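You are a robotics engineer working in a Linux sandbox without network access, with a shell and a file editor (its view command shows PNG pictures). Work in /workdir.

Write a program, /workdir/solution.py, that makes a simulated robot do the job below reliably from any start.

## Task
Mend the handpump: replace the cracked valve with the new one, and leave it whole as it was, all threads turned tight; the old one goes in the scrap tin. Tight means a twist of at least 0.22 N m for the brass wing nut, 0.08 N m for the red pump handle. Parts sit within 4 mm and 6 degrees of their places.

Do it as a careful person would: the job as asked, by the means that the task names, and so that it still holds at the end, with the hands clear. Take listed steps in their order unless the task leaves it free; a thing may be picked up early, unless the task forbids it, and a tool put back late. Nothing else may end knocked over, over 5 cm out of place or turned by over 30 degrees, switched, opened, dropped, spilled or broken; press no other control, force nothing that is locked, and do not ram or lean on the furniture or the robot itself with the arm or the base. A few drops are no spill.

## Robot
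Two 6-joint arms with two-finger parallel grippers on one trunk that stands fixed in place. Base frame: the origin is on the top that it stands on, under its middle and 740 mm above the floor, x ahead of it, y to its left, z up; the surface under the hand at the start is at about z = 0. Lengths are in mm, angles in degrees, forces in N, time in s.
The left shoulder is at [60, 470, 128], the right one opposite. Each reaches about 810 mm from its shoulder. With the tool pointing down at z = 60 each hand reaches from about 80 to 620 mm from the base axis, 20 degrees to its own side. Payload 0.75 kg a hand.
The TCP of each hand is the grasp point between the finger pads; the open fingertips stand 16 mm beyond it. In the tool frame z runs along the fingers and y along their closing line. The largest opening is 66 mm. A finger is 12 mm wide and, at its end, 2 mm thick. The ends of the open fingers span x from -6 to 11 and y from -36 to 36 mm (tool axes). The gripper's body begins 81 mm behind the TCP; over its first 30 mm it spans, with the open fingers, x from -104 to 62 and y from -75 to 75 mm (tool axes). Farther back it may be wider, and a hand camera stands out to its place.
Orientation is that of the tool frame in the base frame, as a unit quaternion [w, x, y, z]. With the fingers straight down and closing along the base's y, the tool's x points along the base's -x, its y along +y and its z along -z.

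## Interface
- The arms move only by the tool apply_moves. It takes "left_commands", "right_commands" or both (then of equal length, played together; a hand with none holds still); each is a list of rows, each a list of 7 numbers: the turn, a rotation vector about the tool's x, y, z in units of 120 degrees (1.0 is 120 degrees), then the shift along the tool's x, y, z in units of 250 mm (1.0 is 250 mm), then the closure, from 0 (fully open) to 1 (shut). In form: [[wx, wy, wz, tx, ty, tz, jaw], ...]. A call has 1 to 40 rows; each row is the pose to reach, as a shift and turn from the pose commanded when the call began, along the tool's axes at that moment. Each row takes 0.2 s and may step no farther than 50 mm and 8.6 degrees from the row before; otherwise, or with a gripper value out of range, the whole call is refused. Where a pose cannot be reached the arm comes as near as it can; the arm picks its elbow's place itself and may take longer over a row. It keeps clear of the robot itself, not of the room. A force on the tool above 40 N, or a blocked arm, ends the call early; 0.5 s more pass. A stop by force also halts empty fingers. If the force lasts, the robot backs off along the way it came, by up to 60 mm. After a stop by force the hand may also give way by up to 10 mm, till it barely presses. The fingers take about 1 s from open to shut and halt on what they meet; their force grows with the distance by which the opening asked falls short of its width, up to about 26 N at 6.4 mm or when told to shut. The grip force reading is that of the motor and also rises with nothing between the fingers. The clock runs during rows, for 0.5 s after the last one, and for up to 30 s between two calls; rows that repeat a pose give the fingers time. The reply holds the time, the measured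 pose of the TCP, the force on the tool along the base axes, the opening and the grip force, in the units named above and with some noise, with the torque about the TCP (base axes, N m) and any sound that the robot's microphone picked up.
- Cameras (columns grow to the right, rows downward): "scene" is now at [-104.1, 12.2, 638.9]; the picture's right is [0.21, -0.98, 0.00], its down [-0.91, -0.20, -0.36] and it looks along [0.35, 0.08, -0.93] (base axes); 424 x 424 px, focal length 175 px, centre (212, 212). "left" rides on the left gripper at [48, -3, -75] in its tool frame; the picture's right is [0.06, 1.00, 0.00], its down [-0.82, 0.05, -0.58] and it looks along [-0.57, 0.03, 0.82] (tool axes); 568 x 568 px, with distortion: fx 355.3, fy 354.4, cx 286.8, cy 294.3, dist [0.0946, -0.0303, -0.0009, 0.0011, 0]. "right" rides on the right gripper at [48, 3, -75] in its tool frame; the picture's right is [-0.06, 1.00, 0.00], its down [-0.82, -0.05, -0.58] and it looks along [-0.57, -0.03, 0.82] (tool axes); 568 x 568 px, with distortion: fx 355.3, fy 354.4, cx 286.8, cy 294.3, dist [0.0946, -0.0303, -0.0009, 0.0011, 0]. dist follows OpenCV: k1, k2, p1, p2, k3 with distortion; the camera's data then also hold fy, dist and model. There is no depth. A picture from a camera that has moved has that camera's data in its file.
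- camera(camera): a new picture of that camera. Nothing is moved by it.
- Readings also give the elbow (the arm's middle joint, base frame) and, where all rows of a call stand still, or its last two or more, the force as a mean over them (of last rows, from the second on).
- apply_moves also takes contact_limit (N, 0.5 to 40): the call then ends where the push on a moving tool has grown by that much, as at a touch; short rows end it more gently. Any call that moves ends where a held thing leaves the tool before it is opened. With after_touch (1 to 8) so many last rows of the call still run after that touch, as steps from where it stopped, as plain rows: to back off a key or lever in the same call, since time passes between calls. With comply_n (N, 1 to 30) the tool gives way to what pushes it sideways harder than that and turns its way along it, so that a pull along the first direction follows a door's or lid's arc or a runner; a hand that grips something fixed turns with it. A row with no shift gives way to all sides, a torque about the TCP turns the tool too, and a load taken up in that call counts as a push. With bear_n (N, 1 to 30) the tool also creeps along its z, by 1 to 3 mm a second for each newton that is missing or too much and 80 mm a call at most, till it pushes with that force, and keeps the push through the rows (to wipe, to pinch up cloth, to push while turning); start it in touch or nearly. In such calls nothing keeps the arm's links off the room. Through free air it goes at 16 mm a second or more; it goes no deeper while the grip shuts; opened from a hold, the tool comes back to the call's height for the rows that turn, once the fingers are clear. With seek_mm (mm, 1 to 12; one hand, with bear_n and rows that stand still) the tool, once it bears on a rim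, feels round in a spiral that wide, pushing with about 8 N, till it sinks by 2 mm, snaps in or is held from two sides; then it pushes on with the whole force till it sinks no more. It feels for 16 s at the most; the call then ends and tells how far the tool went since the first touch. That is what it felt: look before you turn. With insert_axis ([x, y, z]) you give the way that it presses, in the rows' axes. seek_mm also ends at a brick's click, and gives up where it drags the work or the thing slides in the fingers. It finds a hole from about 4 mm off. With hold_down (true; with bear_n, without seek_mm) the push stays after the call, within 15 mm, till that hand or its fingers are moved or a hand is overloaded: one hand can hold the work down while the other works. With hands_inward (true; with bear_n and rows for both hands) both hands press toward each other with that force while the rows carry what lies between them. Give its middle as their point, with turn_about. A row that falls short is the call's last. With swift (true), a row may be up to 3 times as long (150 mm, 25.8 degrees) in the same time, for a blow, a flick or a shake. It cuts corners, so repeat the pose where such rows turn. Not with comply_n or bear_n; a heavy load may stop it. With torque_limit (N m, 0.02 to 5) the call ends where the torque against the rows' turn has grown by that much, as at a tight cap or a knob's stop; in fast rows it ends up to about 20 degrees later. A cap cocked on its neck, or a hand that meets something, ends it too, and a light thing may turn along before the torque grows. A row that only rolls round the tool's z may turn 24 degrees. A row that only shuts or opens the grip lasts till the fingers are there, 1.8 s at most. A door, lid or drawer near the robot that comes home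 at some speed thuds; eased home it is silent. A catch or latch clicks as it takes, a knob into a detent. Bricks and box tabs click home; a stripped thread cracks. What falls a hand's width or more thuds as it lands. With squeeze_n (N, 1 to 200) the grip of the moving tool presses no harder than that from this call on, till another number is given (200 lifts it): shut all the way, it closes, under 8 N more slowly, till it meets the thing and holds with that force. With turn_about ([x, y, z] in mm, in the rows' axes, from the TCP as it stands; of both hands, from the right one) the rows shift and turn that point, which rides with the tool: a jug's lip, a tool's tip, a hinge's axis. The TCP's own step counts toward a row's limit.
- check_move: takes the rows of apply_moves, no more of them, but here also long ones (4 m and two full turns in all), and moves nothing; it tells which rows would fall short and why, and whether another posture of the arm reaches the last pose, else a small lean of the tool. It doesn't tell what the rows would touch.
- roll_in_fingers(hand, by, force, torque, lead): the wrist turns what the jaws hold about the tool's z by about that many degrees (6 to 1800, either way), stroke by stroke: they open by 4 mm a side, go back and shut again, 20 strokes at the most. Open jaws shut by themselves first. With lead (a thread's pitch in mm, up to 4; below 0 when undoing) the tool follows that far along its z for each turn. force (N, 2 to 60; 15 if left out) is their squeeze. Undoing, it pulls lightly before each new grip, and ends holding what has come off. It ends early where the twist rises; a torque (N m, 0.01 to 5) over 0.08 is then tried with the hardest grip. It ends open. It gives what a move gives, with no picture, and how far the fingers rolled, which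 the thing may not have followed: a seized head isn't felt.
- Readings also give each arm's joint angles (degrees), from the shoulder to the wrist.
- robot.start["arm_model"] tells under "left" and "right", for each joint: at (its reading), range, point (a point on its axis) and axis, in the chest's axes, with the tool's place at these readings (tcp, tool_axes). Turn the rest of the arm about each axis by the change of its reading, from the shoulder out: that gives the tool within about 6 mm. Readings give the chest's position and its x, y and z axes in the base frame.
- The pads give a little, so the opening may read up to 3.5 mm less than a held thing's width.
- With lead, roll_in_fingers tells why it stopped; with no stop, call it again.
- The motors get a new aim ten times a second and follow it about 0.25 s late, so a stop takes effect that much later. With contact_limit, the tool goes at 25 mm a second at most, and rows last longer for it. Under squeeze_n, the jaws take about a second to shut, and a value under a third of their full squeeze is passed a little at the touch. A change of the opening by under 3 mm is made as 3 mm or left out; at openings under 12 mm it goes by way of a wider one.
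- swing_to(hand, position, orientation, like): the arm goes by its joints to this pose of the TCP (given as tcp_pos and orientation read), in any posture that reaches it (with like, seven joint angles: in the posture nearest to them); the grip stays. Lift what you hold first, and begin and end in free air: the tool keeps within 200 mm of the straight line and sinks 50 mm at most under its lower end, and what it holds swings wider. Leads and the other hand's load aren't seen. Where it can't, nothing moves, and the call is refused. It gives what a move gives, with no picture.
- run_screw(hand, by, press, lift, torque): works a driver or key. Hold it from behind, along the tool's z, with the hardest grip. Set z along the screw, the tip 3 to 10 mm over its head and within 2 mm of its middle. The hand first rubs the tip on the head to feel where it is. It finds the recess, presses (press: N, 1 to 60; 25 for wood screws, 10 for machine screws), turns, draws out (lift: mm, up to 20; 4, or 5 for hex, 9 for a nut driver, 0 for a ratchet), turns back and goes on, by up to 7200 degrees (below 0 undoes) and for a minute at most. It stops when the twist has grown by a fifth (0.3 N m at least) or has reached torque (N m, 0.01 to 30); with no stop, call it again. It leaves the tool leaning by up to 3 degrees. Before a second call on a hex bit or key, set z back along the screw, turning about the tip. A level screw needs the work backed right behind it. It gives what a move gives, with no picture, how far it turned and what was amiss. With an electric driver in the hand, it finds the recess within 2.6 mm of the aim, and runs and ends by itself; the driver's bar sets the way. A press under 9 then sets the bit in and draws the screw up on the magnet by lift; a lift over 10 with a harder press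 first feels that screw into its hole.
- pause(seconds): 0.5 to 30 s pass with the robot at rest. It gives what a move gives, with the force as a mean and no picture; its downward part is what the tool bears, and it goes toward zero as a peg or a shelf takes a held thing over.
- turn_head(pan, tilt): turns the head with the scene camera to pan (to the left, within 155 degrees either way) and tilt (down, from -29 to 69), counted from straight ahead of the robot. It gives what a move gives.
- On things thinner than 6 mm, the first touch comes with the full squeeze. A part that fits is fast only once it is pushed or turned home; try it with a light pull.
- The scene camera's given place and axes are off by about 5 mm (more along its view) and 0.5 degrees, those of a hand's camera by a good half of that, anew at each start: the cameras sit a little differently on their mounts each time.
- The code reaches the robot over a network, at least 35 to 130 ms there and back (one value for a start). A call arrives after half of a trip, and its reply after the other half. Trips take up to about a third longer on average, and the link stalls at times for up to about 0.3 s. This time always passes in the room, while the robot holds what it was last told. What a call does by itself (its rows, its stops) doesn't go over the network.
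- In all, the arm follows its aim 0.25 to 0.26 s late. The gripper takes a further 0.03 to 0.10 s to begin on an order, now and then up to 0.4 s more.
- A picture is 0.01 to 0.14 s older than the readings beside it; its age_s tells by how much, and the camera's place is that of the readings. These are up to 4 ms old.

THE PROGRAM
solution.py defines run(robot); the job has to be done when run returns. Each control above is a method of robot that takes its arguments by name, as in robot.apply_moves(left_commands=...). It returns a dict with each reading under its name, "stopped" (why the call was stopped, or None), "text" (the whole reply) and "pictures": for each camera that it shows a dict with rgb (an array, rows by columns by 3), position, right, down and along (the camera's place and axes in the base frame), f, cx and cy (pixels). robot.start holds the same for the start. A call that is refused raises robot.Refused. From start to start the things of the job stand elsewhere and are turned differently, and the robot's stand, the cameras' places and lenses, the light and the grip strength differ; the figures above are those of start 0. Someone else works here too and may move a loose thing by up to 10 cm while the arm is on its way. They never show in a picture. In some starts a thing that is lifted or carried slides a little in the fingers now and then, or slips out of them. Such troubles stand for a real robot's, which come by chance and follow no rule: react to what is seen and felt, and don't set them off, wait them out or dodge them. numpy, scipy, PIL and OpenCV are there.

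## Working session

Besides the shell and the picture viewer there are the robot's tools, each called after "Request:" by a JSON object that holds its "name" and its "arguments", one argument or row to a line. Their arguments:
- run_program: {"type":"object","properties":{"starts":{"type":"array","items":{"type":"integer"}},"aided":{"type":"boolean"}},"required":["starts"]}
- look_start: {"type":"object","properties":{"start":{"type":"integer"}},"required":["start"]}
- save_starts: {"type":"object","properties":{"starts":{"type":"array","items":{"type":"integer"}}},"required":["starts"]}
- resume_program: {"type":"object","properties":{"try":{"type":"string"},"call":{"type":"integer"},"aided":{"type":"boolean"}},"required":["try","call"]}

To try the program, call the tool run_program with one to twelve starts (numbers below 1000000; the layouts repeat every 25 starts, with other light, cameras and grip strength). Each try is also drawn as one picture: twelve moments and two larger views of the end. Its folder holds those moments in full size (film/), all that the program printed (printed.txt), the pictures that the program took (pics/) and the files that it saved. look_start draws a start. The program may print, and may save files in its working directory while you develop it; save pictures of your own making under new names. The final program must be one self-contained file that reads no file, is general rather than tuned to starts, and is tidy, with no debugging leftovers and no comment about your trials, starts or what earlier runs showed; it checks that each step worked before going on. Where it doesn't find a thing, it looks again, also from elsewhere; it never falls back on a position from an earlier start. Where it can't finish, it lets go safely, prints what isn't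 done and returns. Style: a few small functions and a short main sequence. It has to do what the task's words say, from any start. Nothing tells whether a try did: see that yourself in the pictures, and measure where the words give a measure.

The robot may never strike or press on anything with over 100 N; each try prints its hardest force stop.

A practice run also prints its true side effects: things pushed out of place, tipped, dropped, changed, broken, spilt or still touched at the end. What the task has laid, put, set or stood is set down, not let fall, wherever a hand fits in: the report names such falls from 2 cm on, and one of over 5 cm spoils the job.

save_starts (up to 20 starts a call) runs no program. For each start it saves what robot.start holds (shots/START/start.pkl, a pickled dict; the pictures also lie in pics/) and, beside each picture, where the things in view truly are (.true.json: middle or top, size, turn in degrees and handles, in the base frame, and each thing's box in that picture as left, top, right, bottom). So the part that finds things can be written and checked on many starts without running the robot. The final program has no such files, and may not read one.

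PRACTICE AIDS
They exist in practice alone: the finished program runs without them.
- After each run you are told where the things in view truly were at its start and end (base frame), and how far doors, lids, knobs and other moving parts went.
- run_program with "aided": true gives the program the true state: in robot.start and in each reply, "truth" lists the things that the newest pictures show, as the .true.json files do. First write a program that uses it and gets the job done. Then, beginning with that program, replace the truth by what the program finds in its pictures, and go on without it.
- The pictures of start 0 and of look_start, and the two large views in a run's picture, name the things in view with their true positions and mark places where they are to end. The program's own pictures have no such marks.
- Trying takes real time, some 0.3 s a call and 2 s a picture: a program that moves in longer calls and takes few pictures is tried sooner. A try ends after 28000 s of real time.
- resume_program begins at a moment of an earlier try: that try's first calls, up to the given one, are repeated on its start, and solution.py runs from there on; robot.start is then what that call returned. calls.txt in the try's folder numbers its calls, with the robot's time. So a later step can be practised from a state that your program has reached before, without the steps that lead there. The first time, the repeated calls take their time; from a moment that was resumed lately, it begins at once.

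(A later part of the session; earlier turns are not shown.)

```bash
cd /workdir; python3 -c "
import json,pickle
for s in range(20,28):
    d=json.load(open(f'shots/{s}/pics/000_scene.true.json'))
    st=pickle.load(open(f'shots/{s}/start.pkl','rb'))
    print('--',s, st['left_tcp_pos'],st['right_tcp_pos'],st.get('head pan, tilt'), st['pictures']['scene']['position'], st['pictures']['scene']['f'],st['pictures']['scene']['rgb'].shape,st['pictures']['left']['f'], st['chest position'], st['arm_model']['left']['point'][0])
    print('   ', '; '.join(f\"{t['name'].split()[-1]} {[int(x) for x in t.get('centre',t.get('top'))]} {int(t['yaw'])}\" for t in d['things']))
d=json.load(open(f'shots/3/pics/000_scene.true.json'))
for t in d['things']: print(t)
"; python3 -c "
import pickle,cv2,numpy as np
st=pickle.load(open('shots/15/start.pkl','rb'))
cv2.imwrite('v/z.png',cv2.resize(st['pictures']['scene']['rgb'][20:330,40:350,::-1],None,fx=4,fy=4,interpolation=cv2.INTER_CUBIC))
"
```

```text
-- 20 [303.1, 366.8, 354.5] [300.6, -469.9, 324.1] None [-2622.  -1933.2  1262.5] 582.5 (424, 424, 3) 355.3 [0.0, 0.1, 127.8] [60.0, 470.0, -48.0]
    valve [142, 261, 11] -163; barrel [105, 80, 85] -90; plate [130, 80, 141] -90; handle [130, 80, 215] -90; leaflet [358, 343, 133] -99; ring [280, -160, 18] -98; tin [100, -227, 15] -122
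-- 21 [290.9, 395.0, 354.9] [300.1, -470.2, 324.1] None [-3555.   -945.8  1291. ] 582.5 (424, 424, 3) 355.3 [-0.0, -0.1, 128.0] [60.0, 470.0, -48.0]
    barrel [105, 80, 85] -90; plate [130, 80, 141] -90; leaflet [351, 331, 133] -93; tin [139, -256, 15] -113; ring [280, -160, 18] -98
-- 22 [242.9, 341.3, 354.7] [300.5, -470.1, 324.2] [-0.1, 68.8] [-1.028e+02 -1.000e-01  6.388e+02] 198.0 (424, 424, 3) 355.3 [-0.1, -0.0, 128.1] [60.0, 470.0, -48.0]
    valve [102, 314, 11] 174; barrel [105, 80, 85] -90; piston [130, 80, 130] -90; plate [130, 80, 141] -90; nut [130, 140, 158] -90; nut [130, 20, 158] -90; handle [130, 80, 215] -90; scrap [65, -227, 4] -104; leaflet [330, 341, 133] -102; ring [280, -160, 18] -98
-- 23 [270.1, 320.8, 354.5] [300.4, -469.8, 324.0] None [-3666.9  -950.4  1080.3] 582.5 (424, 424, 3) 355.3 [-0.0, -0.0, 128.0] [60.0, 470.0, -48.0]
    barrel [105, 80, 85] -90; plate [130, 80, 141] -90; leaflet [384, 265, 133] -100; tin [141, -258, 15] -66; ring [280, -160, 18] -98
-- 24 [320.4, 450.6, 354.5] [300.2, -469.5, 324.0] None [ -646.4 -1131.7  1126.6] 582.5 (424, 424, 3) 355.3 [-0.0, 0.1, 128.0] [60.0, 470.0, -48.0]
    valve [119, 271, 11] -120; barrel [105, 80, 85] -90; piston [130, 80, 130] -90; plate [130, 80, 141] -90; nut [130, 140, 158] -90; nut [130, 20, 158] -90; handle [130, 80, 215] -90; scrap [45, -220, 4] -117; leaflet [359, 240, 133] -71; ring [280, -160, 18] -98
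-- 25 [310.3, 483.5, 354.8] [300.4, -470.1, 324.5] None [ -899.4 -1529.1  1163.7] 582.5 (424, 424, 3) 355.3 [0.1, 0.1, 128.1] [60.0, 470.0, -48.0]
    valve [65, 251, 11] -73; barrel [105, 80, 85] -90; piston [130, 80, 130] -90; plate [130, 80, 141] -90; nut [130, 140, 158] -90; nut [130, 20, 158] -90; handle [130, 80, 215] -90; scrap [20, -144, 4] -77; leaflet [411, 381, 133] -81
-- 26 [278.6, 313.1, 354.1] [300.1, -470.2, 323.9] [-18.1, 68.8] [-105.6  -17.8  638.9] 179.4 (424, 424, 3) 355.3 [0.0, -0.0, 128.1] [60.0, 470.0, -48.0]
    valve [237, 150, 11] 8; barrel [105, 80, 85] -90; piston [130, 80, 130] -90; plate [130, 80, 141] -90; nut [130, 140, 158] -90; nut [130, 20, 158] -90; handle [130, 80, 215] -90; scrap [93, -214, 4] -55; leaflet [427, 285, 133] -93; ring [280, -160, 18] -98
-- 27 [294.6, 408.9, 355.4] [300.3, -470.0, 324.1] [-12.1, 68.8] [-102.7  -12.2  635.5] 161.8 (424, 424, 3) 355.3 [0.1, 0.0, 128.1] [60.0, 470.0, -48.0]
    valve [0, 225, 11] -49; barrel [105, 80, 85] -90; plate [130, 80, 141] -90; nut [130, 140, 158] -90; nut [130, 20, 158] -90; handle [130, 80, 215] -90; scrap [96, -277, 4] -72; leaflet [341, 326, 133] -103; tin [96, -277, 15] -72; ring [280, -160, 18] -98
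{'name': 'new valve', 'centre': [39.0, 303.0, 11.0], 'size': [56.0, 56.0, 21.0], 'yaw': 21.0, 'tilt': 0, 'foot_top_z': [0.0, 21.0], 'box': [113, 222, 132, 240]}
{'name': 'pump barrel', 'centre': [105.0, 80.0, 85.0], 'size': [58.0, 107.0, 100.0], 'yaw': -90.0, 'tilt': 0, 'foot_top_z': [35.0, 135.0], 'box': [188, 203, 209, 227]}
{'name': 'pump piston', 'centre': [130.0, 80.0, 130.0], 'size': [46.0, 46.0, 159.0], 'yaw': -90.0, 'tilt': 0, 'foot_top_z': [51.0, 210.0], 'box': [194, 184, 199, 194]}
{'name': 'pump head plate', 'centre': [130.0, 80.0, 141.0], 'size': [150.0, 58.0, 12.0], 'yaw': -90.0, 'tilt': 0, 'foot_top_z': [135.0, 147.0], 'box': [166, 178, 228, 207]}
{'name': 'brass wing nut', 'centre': [130.0, 140.0, 158.0], 'size': [40.0, 18.0, 23.0], 'yaw': -90.0, 'tilt': 0, 'foot_top_z': [147.0, 170.0], 'box': [164, 183, 181, 192]}
{'name': 'brass wing nut', 'centre': [130.0, 20.0, 158.0], 'size': [40.0, 18.0, 23.0], 'yaw': -90.0, 'tilt': 0, 'foot_top_z': [147.0, 170.0], 'box': [213, 189, 230, 198]}
{'name': 'red pump handle', 'centre': [130.0, 80.0, 215.0], 'size': [72.0, 18.0, 27.0], 'yaw': -90.0, 'tilt': 0, 'foot_top_z': [201.0, 228.0], 'box': [179, 170, 212, 184]}
{'name': 'cis scrap', 'top': [113.0, -212.0, 4.0], 'size': [114.0, 114.0], 'yaw': -92.0}
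{'name': 'leaflet', 'centre': [433.0, 263.0, 133.0], 'size': [420.0, 193.0, 265.0], 'yaw': -91.0, 'tilt': 0, 'foot_top_z': [0.0, 265.0], 'box': [71, 34, 227, 158]}
{'name': 'press ring', 'centre': [280.0, -160.0, 18.0], 'size': [51.0, 51.0, 36.0], 'yaw': -98.0, 'tilt': 0, 'foot_top_z': [0.0, 36.0], 'box': [270, 167, 289, 187]}
{'name': 'scrap tin', 'centre': [113.0, -212.0, 15.0], 'size': [120.0, 120.0, 30.0], 'yaw': -92.0, 'tilt': 0, 'foot_top_z': [0.0, 30.0], 'box': [273, 206, 318, 251]}
```

View /workdir/v/z.png

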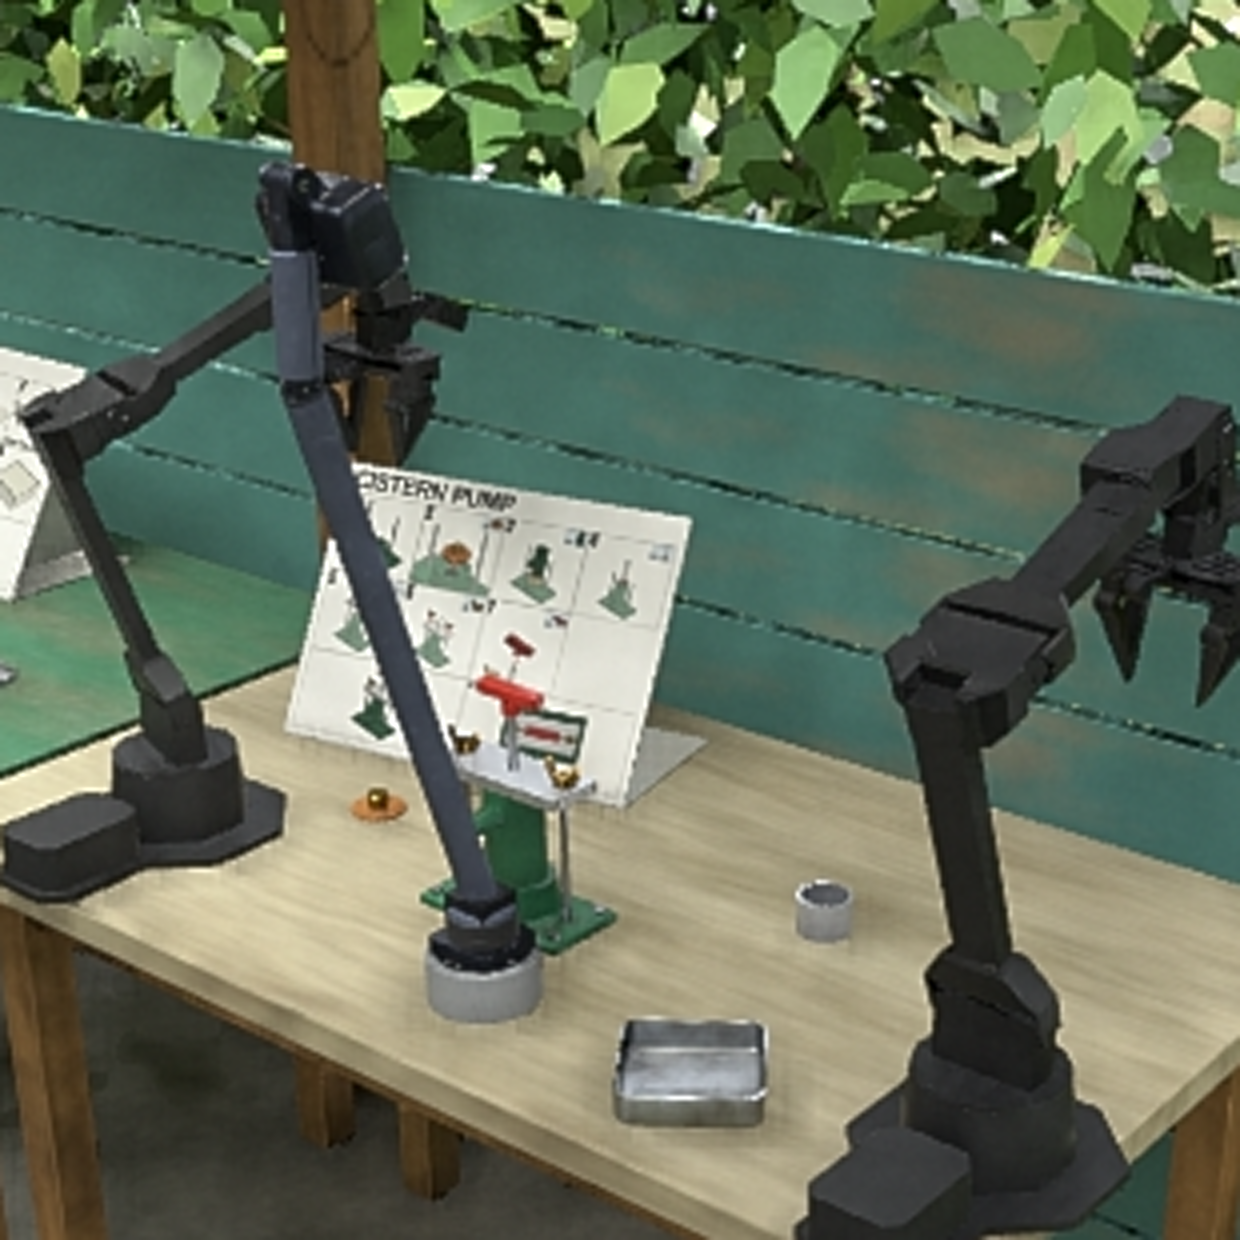

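```bash
cd /workdir; cat > kin.py <<'EOF'
import numpy as np, pickle
from scipy.spatial.transform import Rotation as Rot
def pose(R,p):
    T=np.eye(4);T[:3,:3]=R;T[:3,3]=p;return T
class Kin:
    def __init__(s,start,side):
        m=start['arm_model'][side]; k=[0,1,3,4,5,6]
        s.at=np.array(m['at'])[k]; s.range=np.array(m['range'])[k]
        c=np.array([0,0,128.])
        s.point=np.array(m['point'])[k]+c; s.axis=np.array(m['axis'])[k]
        s.axis/=np.linalg.norm(s.axis,axis=1)[:,None]
        s.T0=pose(Rot.from_matrix(np.array(m['tool_axes']).T).as_matrix(),np.array(m['tcp'])+c)
    def fk(s,q,all=False):
        T=np.eye(4);Ts=[]
        for i in range(6):
            R=Rot.from_rotvec(s.axis[i]*np.radians(q[i]-s.at[i])).as_matrix()
            T=T@pose(R,s.point[i]-R@s.point[i]);Ts.append(T)
        return (T@s.T0,Ts) if all else T@s.T0
    def ik(s,T,q0=None):
        from scipy.optimize import least_squares
        def f(q):
            A=s.fk(q); return np.r_[A[:3,3]-T[:3,3],200*Rot.from_matrix(A[:3,:3]@T[:3,:3].T).as_rotvec()]
        r=least_squares(f,s.at if q0 is None else q0,bounds=(s.range[:,0],s.range[:,1]))
        return r.x,np.linalg.norm(r.fun)
DOWN=np.diag([-1.,1,-1])
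def down(yaw=0,pitch=0):
    """yaw: heading of the camera's look; pitch>0 leans the fingers toward that heading"""
    return Rot.from_euler('z',yaw,degrees=True).as_matrix()@Rot.from_euler('y',-pitch,degrees=True).as_matrix()@DOWN
EOF
python3 -c "
from kin import *
st=pickle.load(open('shots/0/start.pkl','rb'))
L=Kin(st,'left');R=Kin(st,'right')
np.set_printoptions(precision=1,suppress=True)
for z in [45,140,220,260,300,340]:
  for yaw in [-90,0]:
    print(z,yaw,L.ik(pose(down(yaw),[130,80,z])),R.ik(pose(down(90),[130,80,z])))
for z in [160,200,240,280]: print(z,L.ik(pose(down(-90),[130,20,z])))
"
cat > solution.py <<'EOF'
import sys,os
import numpy as np
from scipy.spatial.transform import Rotation as Rot
def run(robot):
    print(os.getcwd(), os.listdir('.'), __file__, sys.path)
    print([m for m in dir(robot) if not m.startswith('_')])
    try:
        sys.path.insert(0,'/workdir')
        import kin
        print('import ok')
    except Exception as e: print('import',repr(e))
    r=robot.apply_moves(left_commands=[[0,0,0,0,0,-0.04*i,0] for i in range(1,4)])
    print(r['text']); print(list(r), list(r['pictures']))
    r=robot.camera(camera='left')
    print(r['text']); print(list(r), list(r['pictures']))
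    r=robot.check_move(left_commands=[[0,0,0,0,-1,0,0]])
    print(r['text']); print(list(r))
    r=robot.pause(seconds=0.5)
    print(r['text']); print(list(r))
    print(robot.start.get('truth'))
EOF
```

```text
45 -90 (array([ 79.8,  16. , 105.2,  -0. ,  58.9, -10.2]), np.float64(8.244637335170528e-12)) (array([82.8, 46.4, 52.7, -0. , 81. , -7.3]), np.float64(2.092518413915435e-13))
45 0 (array([ 79.8,  15.9, 105.3,   0. ,  58.8,  79.7]), np.float64(2.6189116583525466e-12)) (array([82.8, 46.4, 52.7, -0. , 81. , -7.3]), np.float64(2.092518413915435e-13))
140 -90 (array([ 79.8,   9. ,  95.5,  -0. ,  75.5, -10.2]), np.float64(1.0964429282707327e-12)) (array([82.8, 46.4, 34.3, -0. , 99.3, -7.3]), np.float64(2.3250908090481437e-11))
140 0 (array([79.8,  9. , 95.5,  0. , 75.5, 79.8]), np.float64(4.876501659621972e-13)) (array([82.8, 46.4, 34.3, -0. , 99.3, -7.3]), np.float64(2.3250908090481437e-11))
220 -90 (array([ 79.8,   7.1,  82.6,  -0. ,  90.3, -10.2]), np.float64(4.587377844481861e-12)) (array([ 82.8,  50.6,  11.2,  -0. , 115.2,  -7.3]), np.float64(15.456395373137578))
220 0 (array([79.8,  7.1, 82.6,  0. , 90.3, 79.8]), np.float64(7.586667366855524e-12)) (array([ 82.8,  50.6,  11.2,  -0. , 115.2,  -7.3]), np.float64(15.456395373137578))
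260 -90 (array([ 79.8,   7.7,  74.1,  -0. ,  98.2, -10.2]), np.float64(1.4649330717394192e-13)) (array([ 82.8,  47. ,  11.2,  -0. , 116. ,  -7.3]), np.float64(30.306371112563948))
260 0 (array([79.8,  7.7, 74.2,  0. , 98.1, 79.8]), np.float64(2.3333893270606086e-13)) (array([ 82.8,  47. ,  11.2,  -0. , 116. ,  -7.3]), np.float64(30.306371112563948))
300 -90 (array([ 79.8,   9.6,  63.7,  -0. , 106.7, -10.2]), np.float64(2.447004468686984e-13)) (array([ 82.8,  43.6,  11.2,  -0. , 116.3,  -7.3]), np.float64(46.740217973106894))
300 0 (array([ 79.8,   9.6,  63.8,   0. , 106.6,  79.8]), np.float64(2.504756102365809e-13)) (array([ 82.8,  43.6,  11.2,  -0. , 116.3,  -7.3]), np.float64(46.740217973106894))
340 -90 (array([ 79.8,  13.5,  50. ,  -0. , 116.6, -10.2]), np.float64(9.505476956639501e-14)) (array([ 82.8,  40.3,  11.2,  -0. , 116.2,  -7.3]), np.float64(64.61450083185265))
340 0 (array([ 79.8,  13.5,  50.1,   0.1, 116.5,  79.8]), np.float64(3.319349747063686e-13)) (array([ 82.8,  40.3,  11.2,  -0. , 116.2,  -7.3]), np.float64(64.61450083185265))
160 (array([81.2, 19.7, 76.2, -0. , 84.2, -8.9]), np.float64(3.639869836772548e-13))
200 (array([81.2, 19.4, 69. , -0. , 91.7, -8.9]), np.float64(5.908188626790527e-13))
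240 (array([81.2, 20.3, 59.9, -0. , 99.8, -8.9]), np.float64(1.654775556639839e-13))
280 (array([ 81.2,  23.1,  47.6,  -0. , 109.3,  -8.9]), np.float64(4.0019476989263936e-13))
```

Request:
{"name": "run_program", "arguments": {
  "starts": [0],
  "aided": true
}}

```text
start 0: the program ran to its end; ended at 3 s after 4 calls; force stops 0; side effects: none; picture: runs/004_start0/film.png
truly, at the start (base frame, mm): new valve middle [65.0, 251.0, 11.0], turned -73.0 degrees; pump barrel middle [105.0, 80.0, 85.0], turned -90.0 degrees; pump head plate middle [130.0, 80.0, 141.0], turned -90.0 degrees; brass wing nut middle [130.0, 140.0, 158.0], turned -90.0 degrees; brass wing nut middle [130.0, 20.0, 158.0], turned -90.0 degrees; red pump handle middle [130.0, 80.0, 215.0], turned -90.0 degrees; cis scrap top [20.0, -144.0, 4.0], turned -77.0 degrees; leaflet middle [411.0, 381.0, 133.0], turned -81.0 degrees; press ring middle [280.0, -160.0, 18.0], turned -98.0 degrees
truly, at the end (base frame, mm): new valve middle [65.0, 251.0, 11.0], turned -73.0 degrees; pump barrel middle [105.0, 80.0, 85.0], turned -90.0 degrees; pump head plate middle [130.0, 80.0, 141.0], turned -90.0 degrees; brass wing nut middle [130.0, 140.0, 158.0], turned -90.0 degrees; brass wing nut middle [130.0, 20.0, 158.0], turned -90.0 degrees; red pump handle middle [130.0, 80.0, 215.0], turned -90.0 degrees; cis scrap top [20.0, -144.0, 4.0], turned -77.0 degrees; leaflet middle [411.0, 381.0, 133.0], turned -81.0 degrees; press ring middle [280.0, -160.0, 18.0], turned -98.0 degrees
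opped', 'text', 'left hand would fall short', 'truth', 'pictures']
t: 2.6
left_tcp_pos: [263.5, 326.3, 383.7]
left_orientation: [-0.009, 0.001, 1.0, 0.006]
left_force: [-1.4, 0.8, -2.5]
left_mean force: [-1.52, 1.25, -2.59]
left_torque: [-0.02, -0.09, -0.01]
left_grip_width: 66.1
left_gripper_force: 0.0
left_joint angles: [35.2, -12.5, 0.0, 72.6, 0.0, 121.1, 35.1]
left_elbow: [54.0, 473.9, 433.9]
right_tcp_pos: [300.3, -469.5, 324.7]
right_orientation: [-0.007, -0.003, 1.0, 0.002]
right_force: [-1.0, 0.9, 0.2]
right_mean force: [0.3, 0.35, 0.08]
right_torque: [0.02, 0.02, -0.01]
right_grip_width: 66.1
right_gripper_force: 0.1
right_joint angles: [-0.1, -19.0, 0.0, 91.0, 0.2, 109.0, -0.3]
right_elbow: [18.0, -470.0, 431.0]
chest position: [-0.0, 0.2, 128.1]
chest axes: [[1.0, 0.0, 0.0], [0.0, 1.0, 0.0], [0.0, 0.0, 1.0]]
head pan, tilt: [12.3, 68.8]
['stopped', 'text', 't', 'left_tcp_pos', 'left_orientation', 'left_force', 'left_mean force', 'left_torque', 'left_grip_width', 'left_gripper_force', 'left_joint angles', 'left_elbow', 'right_tcp_pos', 'right_orientation', 'right_force', 'right_mean force', 'right_torque', 'right_grip_width', 'right_gripper_force', 'right_joint angles', 'right_elbow', 'chest position', 'chest axes', 'head pan, tilt', 'truth', 'pictures']
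[{'name': 'new valve', 'centre': [65.0, 251.0, 11.0], 'size': [56.0, 56.0, 21.0], 'yaw': -73.0, 'tilt': 0, 'foot_top_z': [0.0, 21.0]}, {'name': 'pump barrel', 'centre': [105.0, 80.0, 85.0], 'size': [58.0, 107.0, 100.0], 'yaw': -90.0, 'tilt': 0, 'foot_top_z': [35.0, 135.0]}, {'name': 'pump head plate', 'centre': [130.0, 80.0, 141.0], 'size': [150.0, 58.0, 12.0], 'yaw': -90.0, 'tilt': 0, 'foot_top_z': [135.0, 147.0]}, {'name': 'brass wing nut', 'centre': [130.0, 140.0, 158.0], 'size': [40.0, 18.0, 23.0], 'yaw': -90.0, 'tilt': 0, 'foot_top_z': [147.0, 170.0]}, {'name': 'brass wing nut', 'centre': [130.0, 20.0, 158.0], 'size': [40.0, 18.0, 23.0], 'yaw': -90.0, 'tilt': 0, 'foot_top_z': [147.0, 170.0]}, {'name': 'red pump handle', 'centre': [130.0, 80.0, 215.0], 'size': [72.0, 18.0, 27.0], 'yaw': -90.0, 'tilt': 0, 'foot_top_z': [201.0, 228.0]}, {'name': 'cis scrap', 'top': [20.0, -144.0, 4.0], 'size': [114.0, 114.0], 'yaw': -77.0}, {'name': 'leaflet', 'centre': [411.0, 381.0, 133.0], 'size': [420.0, 193.0, 265.0], 'yaw': -81.0, 'tilt': 0, 'foot_top_z': [0.0, 265.0]}, {'name': 'press ring', 'centre': [280.0, -160.0, 18.0], 'size': [51.0, 51.0, 36.0], 'yaw': -98.0, 'tilt': 0, 'foot_top_z': [0.0, 36.0]}]
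```

```bash
cd /workdir; ls -R runs/004_start0 | head -40; cat runs/004_start0/calls.txt; cut -c1-600 runs/004_start0/printed.txt | grep -v -E "^(right|chest|head)" | head -60
```

```text
runs/004_start0:
calls.txt
film
film.png
pics
printed.txt
solution.py

runs/004_start0/film:
00_0s.png
01_0s.png
02_0s.png
03_0s.png
04_0s.png
05_0s.png
06_3s.png
07_3s.png
08_3s.png
09_3s.png
10_3s.png
11_3s.png

runs/004_start0/pics:
000_left.json
000_left.png
000_right.json
000_right.png
000_scene.json
000_scene.png
002_left.json
002_left.png
1 1.2 s apply_moves
2 1.4 s camera
3 1.5 s check_move
4 2.6 s pause
['Refused', 'start']
import ok
t: 1.2
left_tcp_pos: [263.5, 326.4, 383.3]
left_orientation: [-0.009, 0.001, 1.0, 0.006]
left_force: [-1.8, 1.1, -3.3]
left_torque: [0.0, -0.02, 0.01]
left_grip_width: 66.1
left_gripper_force: 0.0
left_joint angles: [35.2, -12.5, 0.0, 72.7, 0.0, 121.1, 35.1]
left_elbow: [54.0, 473.9, 433.9]
left joints allow a turn about the tool's z of: [210.0, -140.0]
['stopped', 'text', 't', 'left_tcp_pos', 'left_orientation', 'left_force', 'left_torque', 'left_grip_width', 'left_gripper_force', 'left_joint angles', 'left_elbow', 'right_tcp_pos', 'right_orientation', 'right_force', 'right_torque', 'right_grip_width', 'right_gripper_force', 'right_joint angles', 'right_elbow', "left joints allow a turn about the tool's z of", 'chest position', 'chest axes', 'head pan, tilt', 'truth', 'pictures'] []
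taken
['stopped', 'text', 'taken', 'truth', 'pictures'] ['left']
left hand would fall short: row 1 (row 1: joint 5 at its end (1 is at the shoulder); short by 98.0 mm and 0.0 degrees; no clear posture reaches the last pose from here; it does with the tool turned by [-30.0, 0.0, 0.0] degrees about the base axes)
['stopped', 'text', 'left hand would fall short', 'truth', 'pictures']
t: 2.6
left_tcp_pos: [263.5, 326.3, 383.7]
left_orientation: [-0.009, 0.001, 1.0, 0.006]
left_force: [-1.4, 0.8, -2.5]
left_mean force: [-1.52, 1.25, -2.59]
left_torque: [-0.02, -0.09, -0.01]
left_grip_width: 66.1
left_gripper_force: 0.0
left_joint angles: [35.2, -12.5, 0.0, 72.6, 0.0, 121.1, 35.1]
left_elbow: [54.0, 473.9, 433.9]
['stopped', 'text', 't', 'left_tcp_pos', 'left_orientation', 'left_force', 'left_mean force', 'left_torque', 'left_grip_width', 'left_gripper_force', 'left_joint angles', 'left_elbow', 'right_tcp_pos', 'right_orientation', 'right_force', 'right_mean force', 'right_torque', 'right_grip_width', 'right_gripper_force', 'right_joint angles', 'right_elbow', 'chest position', 'chest axes', 'head pan, tilt', 'truth', 'pictures']
[{'name': 'new valve', 'centre': [65.0, 251.0, 11.0], 'size': [56.0, 56.0, 21.0], 'yaw': -73.0, 'tilt': 0, 'foot_top_z': [0.0, 21.0]}, {'name': 'pump barrel', 'centre': [105.0, 80.0, 85.0], 'size': [58.0, 107.0, 100.0], 'yaw': -90.0, 'tilt': 0, 'foot_top_z': [35.0, 135.0]}, {'name': 'pump head plate', 'centre': [130.0, 80.0, 141.0], 'size': [150.0, 58.0, 12.0], 'yaw': -90.0, 'tilt': 0, 'foot_top_z': [135.0, 147.0]}, {'name': 'brass wing nut', 'centre': [130.0, 140.0, 158.0], 'size': [40.0, 18.0, 23.0], 'yaw': -90.0, 'tilt': 0, 'foot_top_z': [147.0, 170.0]}, {'name': 'brass wing nut', 'centre':
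```

```bash
cd /workdir; cat > dev.py <<'EOF'
import numpy as np, pickle, os
from scipy.spatial.transform import Rotation as Rot, Slerp
from kin import *
np.set_printoptions(precision=2,suppress=True,linewidth=160)
def rv(R): return np.degrees(Rot.from_matrix(R).as_rotvec())
def rot(v): return Rot.from_rotvec(np.radians(v)).as_matrix()
def inv(T): return pose(T[:3,:3].T,-T[:3,:3].T@T[:3,3])
class Arm:
    def __init__(s,robot,side):
        s.robot=robot;s.side=side;s.last=robot.start;s.jaw=0.
        s.cmd=s.read(); s.n=0
    def get(s,k): return s.last[f'{s.side}_{k}']
    def read(s):
        w,x,y,z=s.get('orientation')
        return pose(Rot.from_quat([x,y,z,w]).as_matrix(),s.get('tcp_pos'))
    def q(s): return np.array(s.get('joint angles'))[[0,1,3,4,5,6]]
    def rows(s,T,mm=30,deg=6,extra=0):
        D=inv(s.cmd)@T; w=rv(D[:3,:3]); t=D[:3,3]
        n=int(max(1,np.ceil(np.linalg.norm(t)/mm),np.ceil(np.linalg.norm(w)/deg)))
        return [[*(w*i/n/120),*(t*i/n/250),s.jaw] for i in [*range(1,n+1)]+[n]*extra]
    def send(s,rows,**kw):
        s.last=s.robot.apply_moves(**{s.side+'_commands':[[float(x) for x in r] for r in rows]},**kw)
        r=np.array(rows[-1])
        s.cmd=s.cmd@pose(rot(r[:3]*120),r[3:6]*250)
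        if s.last['stopped']:
            print('STOP',s.last['stopped']); s.cmd=s.read()
        return s.last
    def go(s,T,mm=30,deg=6,extra=1,**kw):
        while True:
            rows=s.rows(T,mm,deg,extra)
            s.send(rows[:40],**kw)
            if len(rows)<=40 or s.last['stopped']: return s.last
    def grip(s,width,**kw):
        s.jaw=float(np.clip(1-width/66,0,1))
        return s.send([[0,0,0,0,0,0,s.jaw]],**kw)
    def state(s,tag=''):
        T=s.read()
        print(tag,'t',s.last['t'],'p',T[:3,3],'cmd-p',s.cmd[:3,3]-T[:3,3],'cmd-r',rv(s.cmd[:3,:3]@T[:3,:3].T),'q',s.q(),'F',s.get('force'),'M',s.get('torque'),'w',s.get('grip_width'),s.get('gripper_force'))
    def snap(s,tag,cam=None):
        cam=cam or s.side
        r=s.robot.camera(camera=cam)
        d=dict(pic=r['pictures'][cam],last={k:v for k,v in s.last.items() if k not in('pictures',)},truth=r.get('truth'),cmd=s.cmd.copy(),side=s.side)
        pickle.dump(d,open(f'{s.side[0]}{s.n:02d}_{tag}.pkl','wb')); s.n+=1
        return d
def look(eye,target,up=None,side='left'):
    """tool pose whose hand camera sits at eye and looks at target, camera on top"""
    z=np.array(target,float)-eye; z/=np.linalg.norm(z)
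    x=np.cross([0,0,1.] if up is None else up,z); x/=np.linalg.norm(x)
    C=pose(np.c_[x,np.cross(z,x),z],eye)
    sg=1 if side=='left' else -1
    M=pose(Rot.from_matrix(np.c_[[.06*sg,1,0],[-.82,.05*sg,-.58],[-.57,.03*sg,.82]]).as_matrix(),[48,-3*sg,-75])
    return C@inv(M)
EOF
cat > solution.py <<'EOF'
import sys
sys.path.insert(0,'/workdir')
from dev import *
def run(robot):
    L=Arm(robot,'left');R=Arm(robot,'right')
    def v(tag,T):
        L.go(T); L.state(tag); L.snap(tag)
    v('a',pose(down(-90),[180,250,340]))
    v('b',pose(down(-90),[130,200,290]))
    v('c',pose(down(-90),[130,120,290]))
    v('d',pose(down(-90),[130,80,265]))
    R.go(pose(down(90,30),[200,-200,250])); R.state('R'); R.snap('a')
    v('e',pose(down(-90),[130,250,265]))
    v('f',pose(down(-90,20),[130,220,150]))
    R.go(pose(down(110,30),[230,-80,150])); R.state('R'); R.snap('b')
    v('g',pose(down(-90,30),[130,200,70]))
    v('h',pose(down(-90),[130,250,200]))
    v('i',pose(down(0,25),[200,330,200]))
    v('j',pose(down(0,25),[220,300,170]))
    v('k',pose(down(0,25),[240,420,190]))
    R.go(pose(down(110,50),[230,-80,200])); R.state('R'); R.snap('c')
EOF
```

```text
(no output)
```

Request:
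{"name": "run_program", "arguments": {
  "starts": [0],
  "aided": true
}}

```text
start 0: the program ran to its end; ended at 31 s after 28 calls; force stops 0; side effects: none; picture: runs/005_start0/film.png
truly, at the start (base frame, mm): new valve middle [65.0, 251.0, 11.0], turned -73.0 degrees; pump barrel middle [105.0, 80.0, 85.0], turned -90.0 degrees; pump head plate middle [130.0, 80.0, 141.0], turned -90.0 degrees; brass wing nut middle [130.0, 140.0, 158.0], turned -90.0 degrees; brass wing nut middle [130.0, 20.0, 158.0], turned -90.0 degrees; red pump handle middle [130.0, 80.0, 215.0], turned -90.0 degrees; cis scrap top [20.0, -144.0, 4.0], turned -77.0 degrees; leaflet middle [411.0, 381.0, 133.0], turned -81.0 degrees; press ring middle [280.0, -160.0, 18.0], turned -98.0 degrees
truly, at the end (base frame, mm): new valve middle [65.0, 251.0, 11.0], turned -73.0 degrees; pump barrel middle [105.0, 80.0, 85.0], turned -90.0 degrees; pump piston middle [130.0, 80.0, 130.0], turned -90.0 degrees; pump head plate middle [130.0, 80.0, 141.0], turned -90.0 degrees; brass wing nut middle [130.0, 140.0, 158.0], turned -90.0 degrees; brass wing nut middle [130.0, 20.0, 158.0], turned -90.0 degrees; red pump handle middle [130.0, 80.0, 215.0], turned -90.0 degrees; cis scrap top [20.0, -144.0, 4.0], turned -77.0 degrees; press ring middle [280.0, -160.0, 18.0], turned -98.0 degrees; leaflet middle [411.0, 381.0, 133.0], turned -81.0 degrees; scrap tin middle [20.0, -144.0, 15.0], turned -77.0 degrees
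a t 3.8 p [181.  250.7 342. ] cmd-p [-1.  -0.7 -2. ] cmd-r [-0.    0.49 -0.65] q [ 61.5 -16.8  85.5  -0.5 111.2 -28.1] F [-0.3, 0.3, -0.8] M [0.03, 0.03, 0.04] w 66.1 0.0
b t 5.5 p [131.7 201.8 292.3] cmd-p [-1.7 -1.8 -2.3] cmd-r [ 0.24  0.73 -0.08] q [ 75.5 -14.6  93.4  -0.7 100.8 -14.6] F [0.3, -1.5, 0.7] M [-0.01, -0.02, -0.01] w 66.1 0.0
c t 6.5 p [130.5 185.8 288.1] cmd-p [ -0.5 -65.8   1.9] cmd-r [-0.65  0.49  0.  ] q [ 76.5 -11.2  90.9  -0.7 101.  -13.7] F [0.3, 2.2, -2.0] M [-0.01, 0.01, -0.05] w 66.1 0.0
d t 7.4 p [130.5 185.5 288.4] cmd-p [  -0.5 -105.5  -23.4] cmd-r [-0.65  0.49  0.  ] q [ 76.5 -11.2  90.8  -0.7 101.  -13.7] F [0.2, 2.4, -2.4] M [-0.03, 0.01, -0.04] w 66.1 0.1
R t 11.7 p [ 202.1 -202.8  248.5] cmd-p [-2.1  2.8  1.5] cmd-r [0.67 0.43 0.28] q [ 50.4 -26.4 116.5  19.2  67.3 -43.3] F [0.1, -0.8, 1.2] M [-0.05, -0.01, 0.0] w 66.1 0.0
e t 13.9 p [132.1 350.5 292. ] cmd-p [  -2.1 -100.5  -27. ] cmd-r [-0.    0.65  0.  ] q [ 59.7 -39.8 111.4  -0.7 108.1 -30.5] F [-0.2, -0.4, 1.6] M [-0.02, -0.05, 0.06] w 66.1 0.1
f t 15.6 p [131.9 322.8 177. ] cmd-p [  -1.9 -102.8  -27. ] cmd-r [-0.13  0.49 -0.  ] q [ 48.7 -50.6 140.5  13.   75.  -43.1] F [-0.5, -2.3, 1.3] M [0.02, 0.04, 0.0] w 66.1 0.1
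R t 17.8 p [232.3 -85.8 145.1] cmd-p [-2.3  5.8  4.9] cmd-r [1.12 0.29 0.47] q [ 55.1   3.3 107.   28.4  55.6 -67.8] F [-1.4, -2.6, 0.4] M [-0.05, 0.01, 0.01] w 66.1 0.0
g t 19.4 p [132.1 301.5  96.8] cmd-p [  -2.1 -101.5  -26.8] cmd-r [-0.18  0.69  0.07] q [ 44.7 -48.1 158.1  26.5  50.9 -59. ] F [0.7, -0.5, 1.5] M [0.05, 0.05, 0.03] w 66.1 0.1
h t 21.3 p [131.8 355.7 222.8] cmd-p [  -1.8 -105.7  -22.8] cmd-r [-0.16  0.16 -0.16] q [ 58.3 -43.3 126.5  -0.3  96.9 -31.8] F [0.2, 1.0, -1.7] M [-0.04, 0.02, -0.05] w 66.1 0.1
i t 25.5 p [201.2 431.7 226.5] cmd-p [  -1.2 -101.7  -26.5] cmd-r [0.49 0.54 0.46] q [ 33.2 -58.6 134.8 -13.2  82.   32.2] F [0.6, 0.4, 1.8] M [0.01, 0.09, -0.07] w 66.1 0.1
j t 27.0 p [220.9 403.7 198. ] cmd-p [  -0.9 -103.7  -28. ] cmd-r [0.34 0.54 0.07] q [ 40.9 -52.1 138.4 -16.7  74.3  42.7] F [-0.5, 0.8, 0.0] M [-0.01, 0.01, -0.04] w 66.1 0.0
k t 28.9 p [239.  519.2 210.2] cmd-p [  1.  -99.2 -20.2] cmd-r [ 0.94 -0.51 -0.03] q [-28.5 -49.5 135.   12.7  73.5 -29.7] F [-0.1, -0.8, -1.1] M [0.05, -0.02, 0.05] w 66.1 0.0
R t 30.8 p [231.6 -78.7 191.3] cmd-p [-1.6 -1.3  8.7] cmd-r [ 1.59  0.38 -0.27] q [ 48.4  -0.7 111.1  52.8  56.  -87.6] F [0.9, 2.4, -0.2] M [-0.04, -0.02, -0.07] w 66.1 0.0
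```

```bash
cd /workdir; cat > sheet.py <<'EOF'
import sys,pickle,cv2,numpy as np,glob,os
def sheet(files,out,cols=3,scale=1.0,flip=True,crop=None):
    ims=[]
    for f in files:
        im=pickle.load(open(f,'rb'))['pic']['rgb'][:,:,::-1] if f.endswith('pkl') else cv2.imread(f)
        if crop: im=im[crop[1]:crop[3],crop[0]:crop[2]]
        if flip: im=im[::-1,::-1]
        im=cv2.resize(np.ascontiguousarray(im),None,fx=scale,fy=scale,interpolation=cv2.INTER_AREA if scale<1 else cv2.INTER_CUBIC)
        cv2.putText(im,os.path.basename(f)[:-4],(5,18),0,0.55,(0,255,255),2);ims.append(im)
    h=max(i.shape[0] for i in ims);w=max(i.shape[1] for i in ims)
    ims=[cv2.copyMakeBorder(i,0,h-i.shape[0],0,w-i.shape[1],0) for i in ims]
    while len(ims)%cols: ims.append(ims[0]*0)
    cv2.imwrite(out,np.vstack([np.hstack(ims[i:i+cols]) for i in range(0,len(ims),cols)]))
if __name__=='__main__':
    import argparse
    a=argparse.ArgumentParser();a.add_argument('f',nargs='+');a.add_argument('-c',type=int,default=3);a.add_argument('-s',type=float,default=1);a.add_argument('-n',action='store_true');a.add_argument('-o',default='v/s.png');a.add_argument('-r',type=int,nargs=4)
    a=a.parse_args();sheet(a.f,a.o,a.c,a.s,not a.n,a.r)
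EOF
d=runs/005_start0; python3 sheet.py $d/l01*.pkl $d/l02*.pkl $d/l06*.pkl $d/r*.pkl -s 0.9; python3 -c "
import pickle;print(pickle.load(open('$d/l02_c.pkl','rb'))['last']['text'])"
```

```text
t: 6.5
left_tcp_pos: [130.5, 185.8, 288.1]
left_orientation: [-0.001, 0.707, 0.707, 0.007]
left_force: [0.3, 2.2, -2.0]
left_torque: [-0.01, 0.01, -0.05]
left_grip_width: 66.1
left_gripper_force: 0.0
left_joint angles: [76.5, -11.2, 0.0, 90.9, -0.7, 101.0, -13.7]
left_elbow: [60.0, 470.0, 433.9]
left hand out of reach, approached as far as the arm can: row 1 (row 1: the arm would meet the robot's body; short by 9.0 mm and 0.0 degrees)
right_tcp_pos: [300.4, -469.6, 324.7]
right_orientation: [-0.007, -0.003, 1.0, 0.002]
right_force: [-0.9, 0.2, -0.6]
right_torque: [0.01, 0.03, -0.03]
right_grip_width: 66.1
right_gripper_force: 0.1
right_joint angles: [-0.1, -19.0, 0.0, 91.0, 0.2, 109.0, -0.3]
right_elbow: [18.0, -470.0, 431.0]
left joints allow a turn about the tool's z of: [40.0, -180.0]
chest position: [-0.0, 0.2, 128.1]
chest axes: [[1.0, 0.0, 0.0], [0.0, 1.0, 0.0], [0.0, 0.0, 1.0]]
head pan, tilt: [12.3, 68.8]
```

View /workdir/v/s.png

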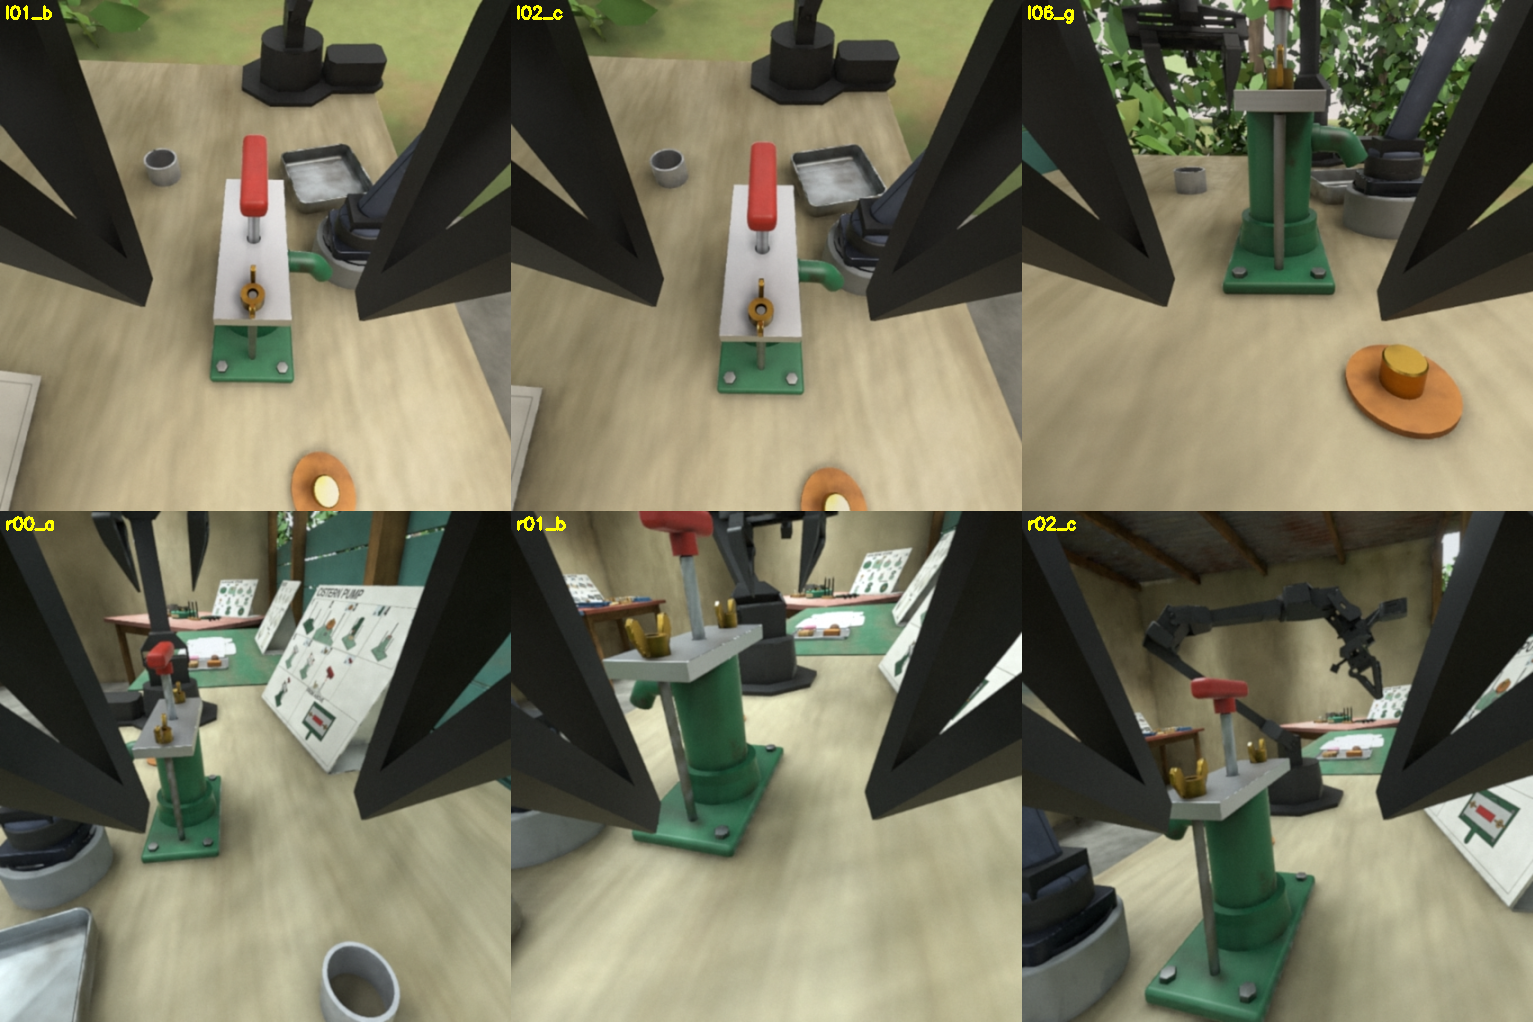

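```bash
cd /workdir; cat > solution.py <<'EOF'
import sys
sys.path.insert(0,'/workdir')
from dev import *
def run(robot):
    L=Arm(robot,'left');R=Arm(robot,'right')
    L.go(pose(down(-90),[220,250,300]))
    def row(A,T):
        D=inv(A.cmd)@T
        return [float(x) for x in [*(rv(D[:3,:3])/120),*(D[:3,3]/250),0]]
    def chk(A,Ts):
        r=robot.check_move(**{A.side+'_commands':[row(A,T) for T in Ts]})
        return r['text'][:200].replace('left hand would fall short: ','').replace('(1 is at the shoulder)','')
    for y in (80,20,140):
      for z in (150,215,260,300):
        for yaw in (-180,-135,-90,-45,0,45,90):
            print(y,z,yaw,chk(L,[pose(down(yaw/2-45),[230,y+60,z]),pose(down(yaw),[230,y,z]),pose(down(yaw),[130,y,z])])[:110])
EOF
python3 sheet.py runs/005_start0/l0[89]*.pkl runs/005_start0/l10*.pkl -s 0.9
```

```text
(no output)
```

Request:
{"name": "run_program", "arguments": {
  "starts": [0],
  "aided": true
}}

```text
start 0: the program ran to its end; ended at 15 s after 85 calls; force stops 0; side effects: none; picture: runs/006_start0/film.png
truly, at the start (base frame, mm): new valve middle [65.0, 251.0, 11.0], turned -73.0 degrees; pump barrel middle [105.0, 80.0, 85.0], turned -90.0 degrees; pump head plate middle [130.0, 80.0, 141.0], turned -90.0 degrees; brass wing nut middle [130.0, 140.0, 158.0], turned -90.0 degrees; brass wing nut middle [130.0, 20.0, 158.0], turned -90.0 degrees; red pump handle middle [130.0, 80.0, 215.0], turned -90.0 degrees; cis scrap top [20.0, -144.0, 4.0], turned -77.0 degrees; leaflet middle [411.0, 381.0, 133.0], turned -81.0 degrees; press ring middle [280.0, -160.0, 18.0], turned -98.0 degrees
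truly, at the end (base frame, mm): new valve middle [65.0, 251.0, 11.0], turned -73.0 degrees; pump barrel middle [105.0, 80.0, 85.0], turned -90.0 degrees; pump head plate middle [130.0, 80.0, 141.0], turned -90.0 degrees; brass wing nut middle [130.0, 140.0, 158.0], turned -90.0 degrees; brass wing nut middle [130.0, 20.0, 158.0], turned -90.0 degrees; red pump handle middle [130.0, 80.0, 215.0], turned -90.0 degrees; cis scrap top [20.0, -144.0, 4.0], turned -77.0 degrees; leaflet middle [411.0, 381.0, 133.0], turned -81.0 degrees; press ring middle [280.0, -160.0, 18.0], turned -98.0 degrees
mm and 0.0 degrees; no clear posture reaches t
140 215 -135 row 3 (row 3: the arm would meet the robot's body; short by 9.0 mm and 0.0 degrees; no clear posture reaches t
140 215 -90 row 3 (row 3: the arm would meet the robot's body; short by 9.0 mm and 0.0 degrees; no clear posture reaches t
140 215 -45 row 3 (row 3: the arm would meet the robot's body; short by 9.0 mm and 0.0 degrees; no clear posture reaches t
140 215 0 row 3 (row 3: the arm would meet the robot's body; short by 7.0 mm and 0.0 degrees; no clear posture reaches t
140 215 45 row 3 (row 3: the arm would meet the robot's body; short by 10.0 mm and 0.0 degrees; no clear posture reaches 
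140 215 90 row 2, 3 (row 2: joint 6 at its end ; short by 6.0 mm and 32.0 degrees; no clear posture reaches the last pose
140 260 -180 row 3 (row 3: the arm would meet the robot's body; short by 9.0 mm and 0.0 degrees; no clear posture reaches t
140 260 -135 row 3 (row 3: the arm would meet the robot's body; short by 10.0 mm and 0.0 degrees; no clear posture reaches 
140 260 -90 row 3 (row 3: the arm would meet the robot's body; short by 10.0 mm and 0.0 degrees; no clear posture reaches 
140 260 -45 row 3 (row 3: the arm would meet the robot's body; short by 9.0 mm and 0.0 degrees; no clear posture reaches t
140 260 0 row 3 (row 3: the arm would meet the robot's body; short by 7.0 mm and 0.0 degrees; no clear posture reaches t
140 260 45 row 3 (row 3: the arm would meet the robot's body; short by 10.0 mm and 0.0 degrees; no clear posture reaches 
140 260 90 row 2, 3 (row 2: joint 6 at its end ; short by 7.0 mm and 32.0 degrees; no clear posture reaches the last pose
140 300 -180 row 3 (row 3: the arm would meet the robot's body; short by 9.0 mm and 0.0 degrees; no clear posture reaches t
140 300 -135 row 3 (row 3: the arm would meet the robot's body; short by 10.0 mm and 0.0 degrees; no clear posture reaches 
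140 300 -90 row 3 (row 3: the arm would meet the robot's body; short by 10.0 mm and 0.0 degrees; no clear posture reaches 
140 300 -45 row 3 (row 3: the arm would meet the robot's body; short by 10.0 mm and 0.0 degrees; no clear posture reaches 
140 300 0 row 3 (row 3: the arm would meet the robot's body; short by 9.0 mm and 0.0 degrees; no clear posture reaches t
140 300 45 row 3 (row 3: the arm would meet the robot's body; short by 11.0 mm and 0.0 degrees; no clear posture reaches 
140 300 90 row 2, 3 (row 2: joint 6 at its end ; short by 7.0 mm and 32.0 degrees; no clear posture reaches the last pose
```

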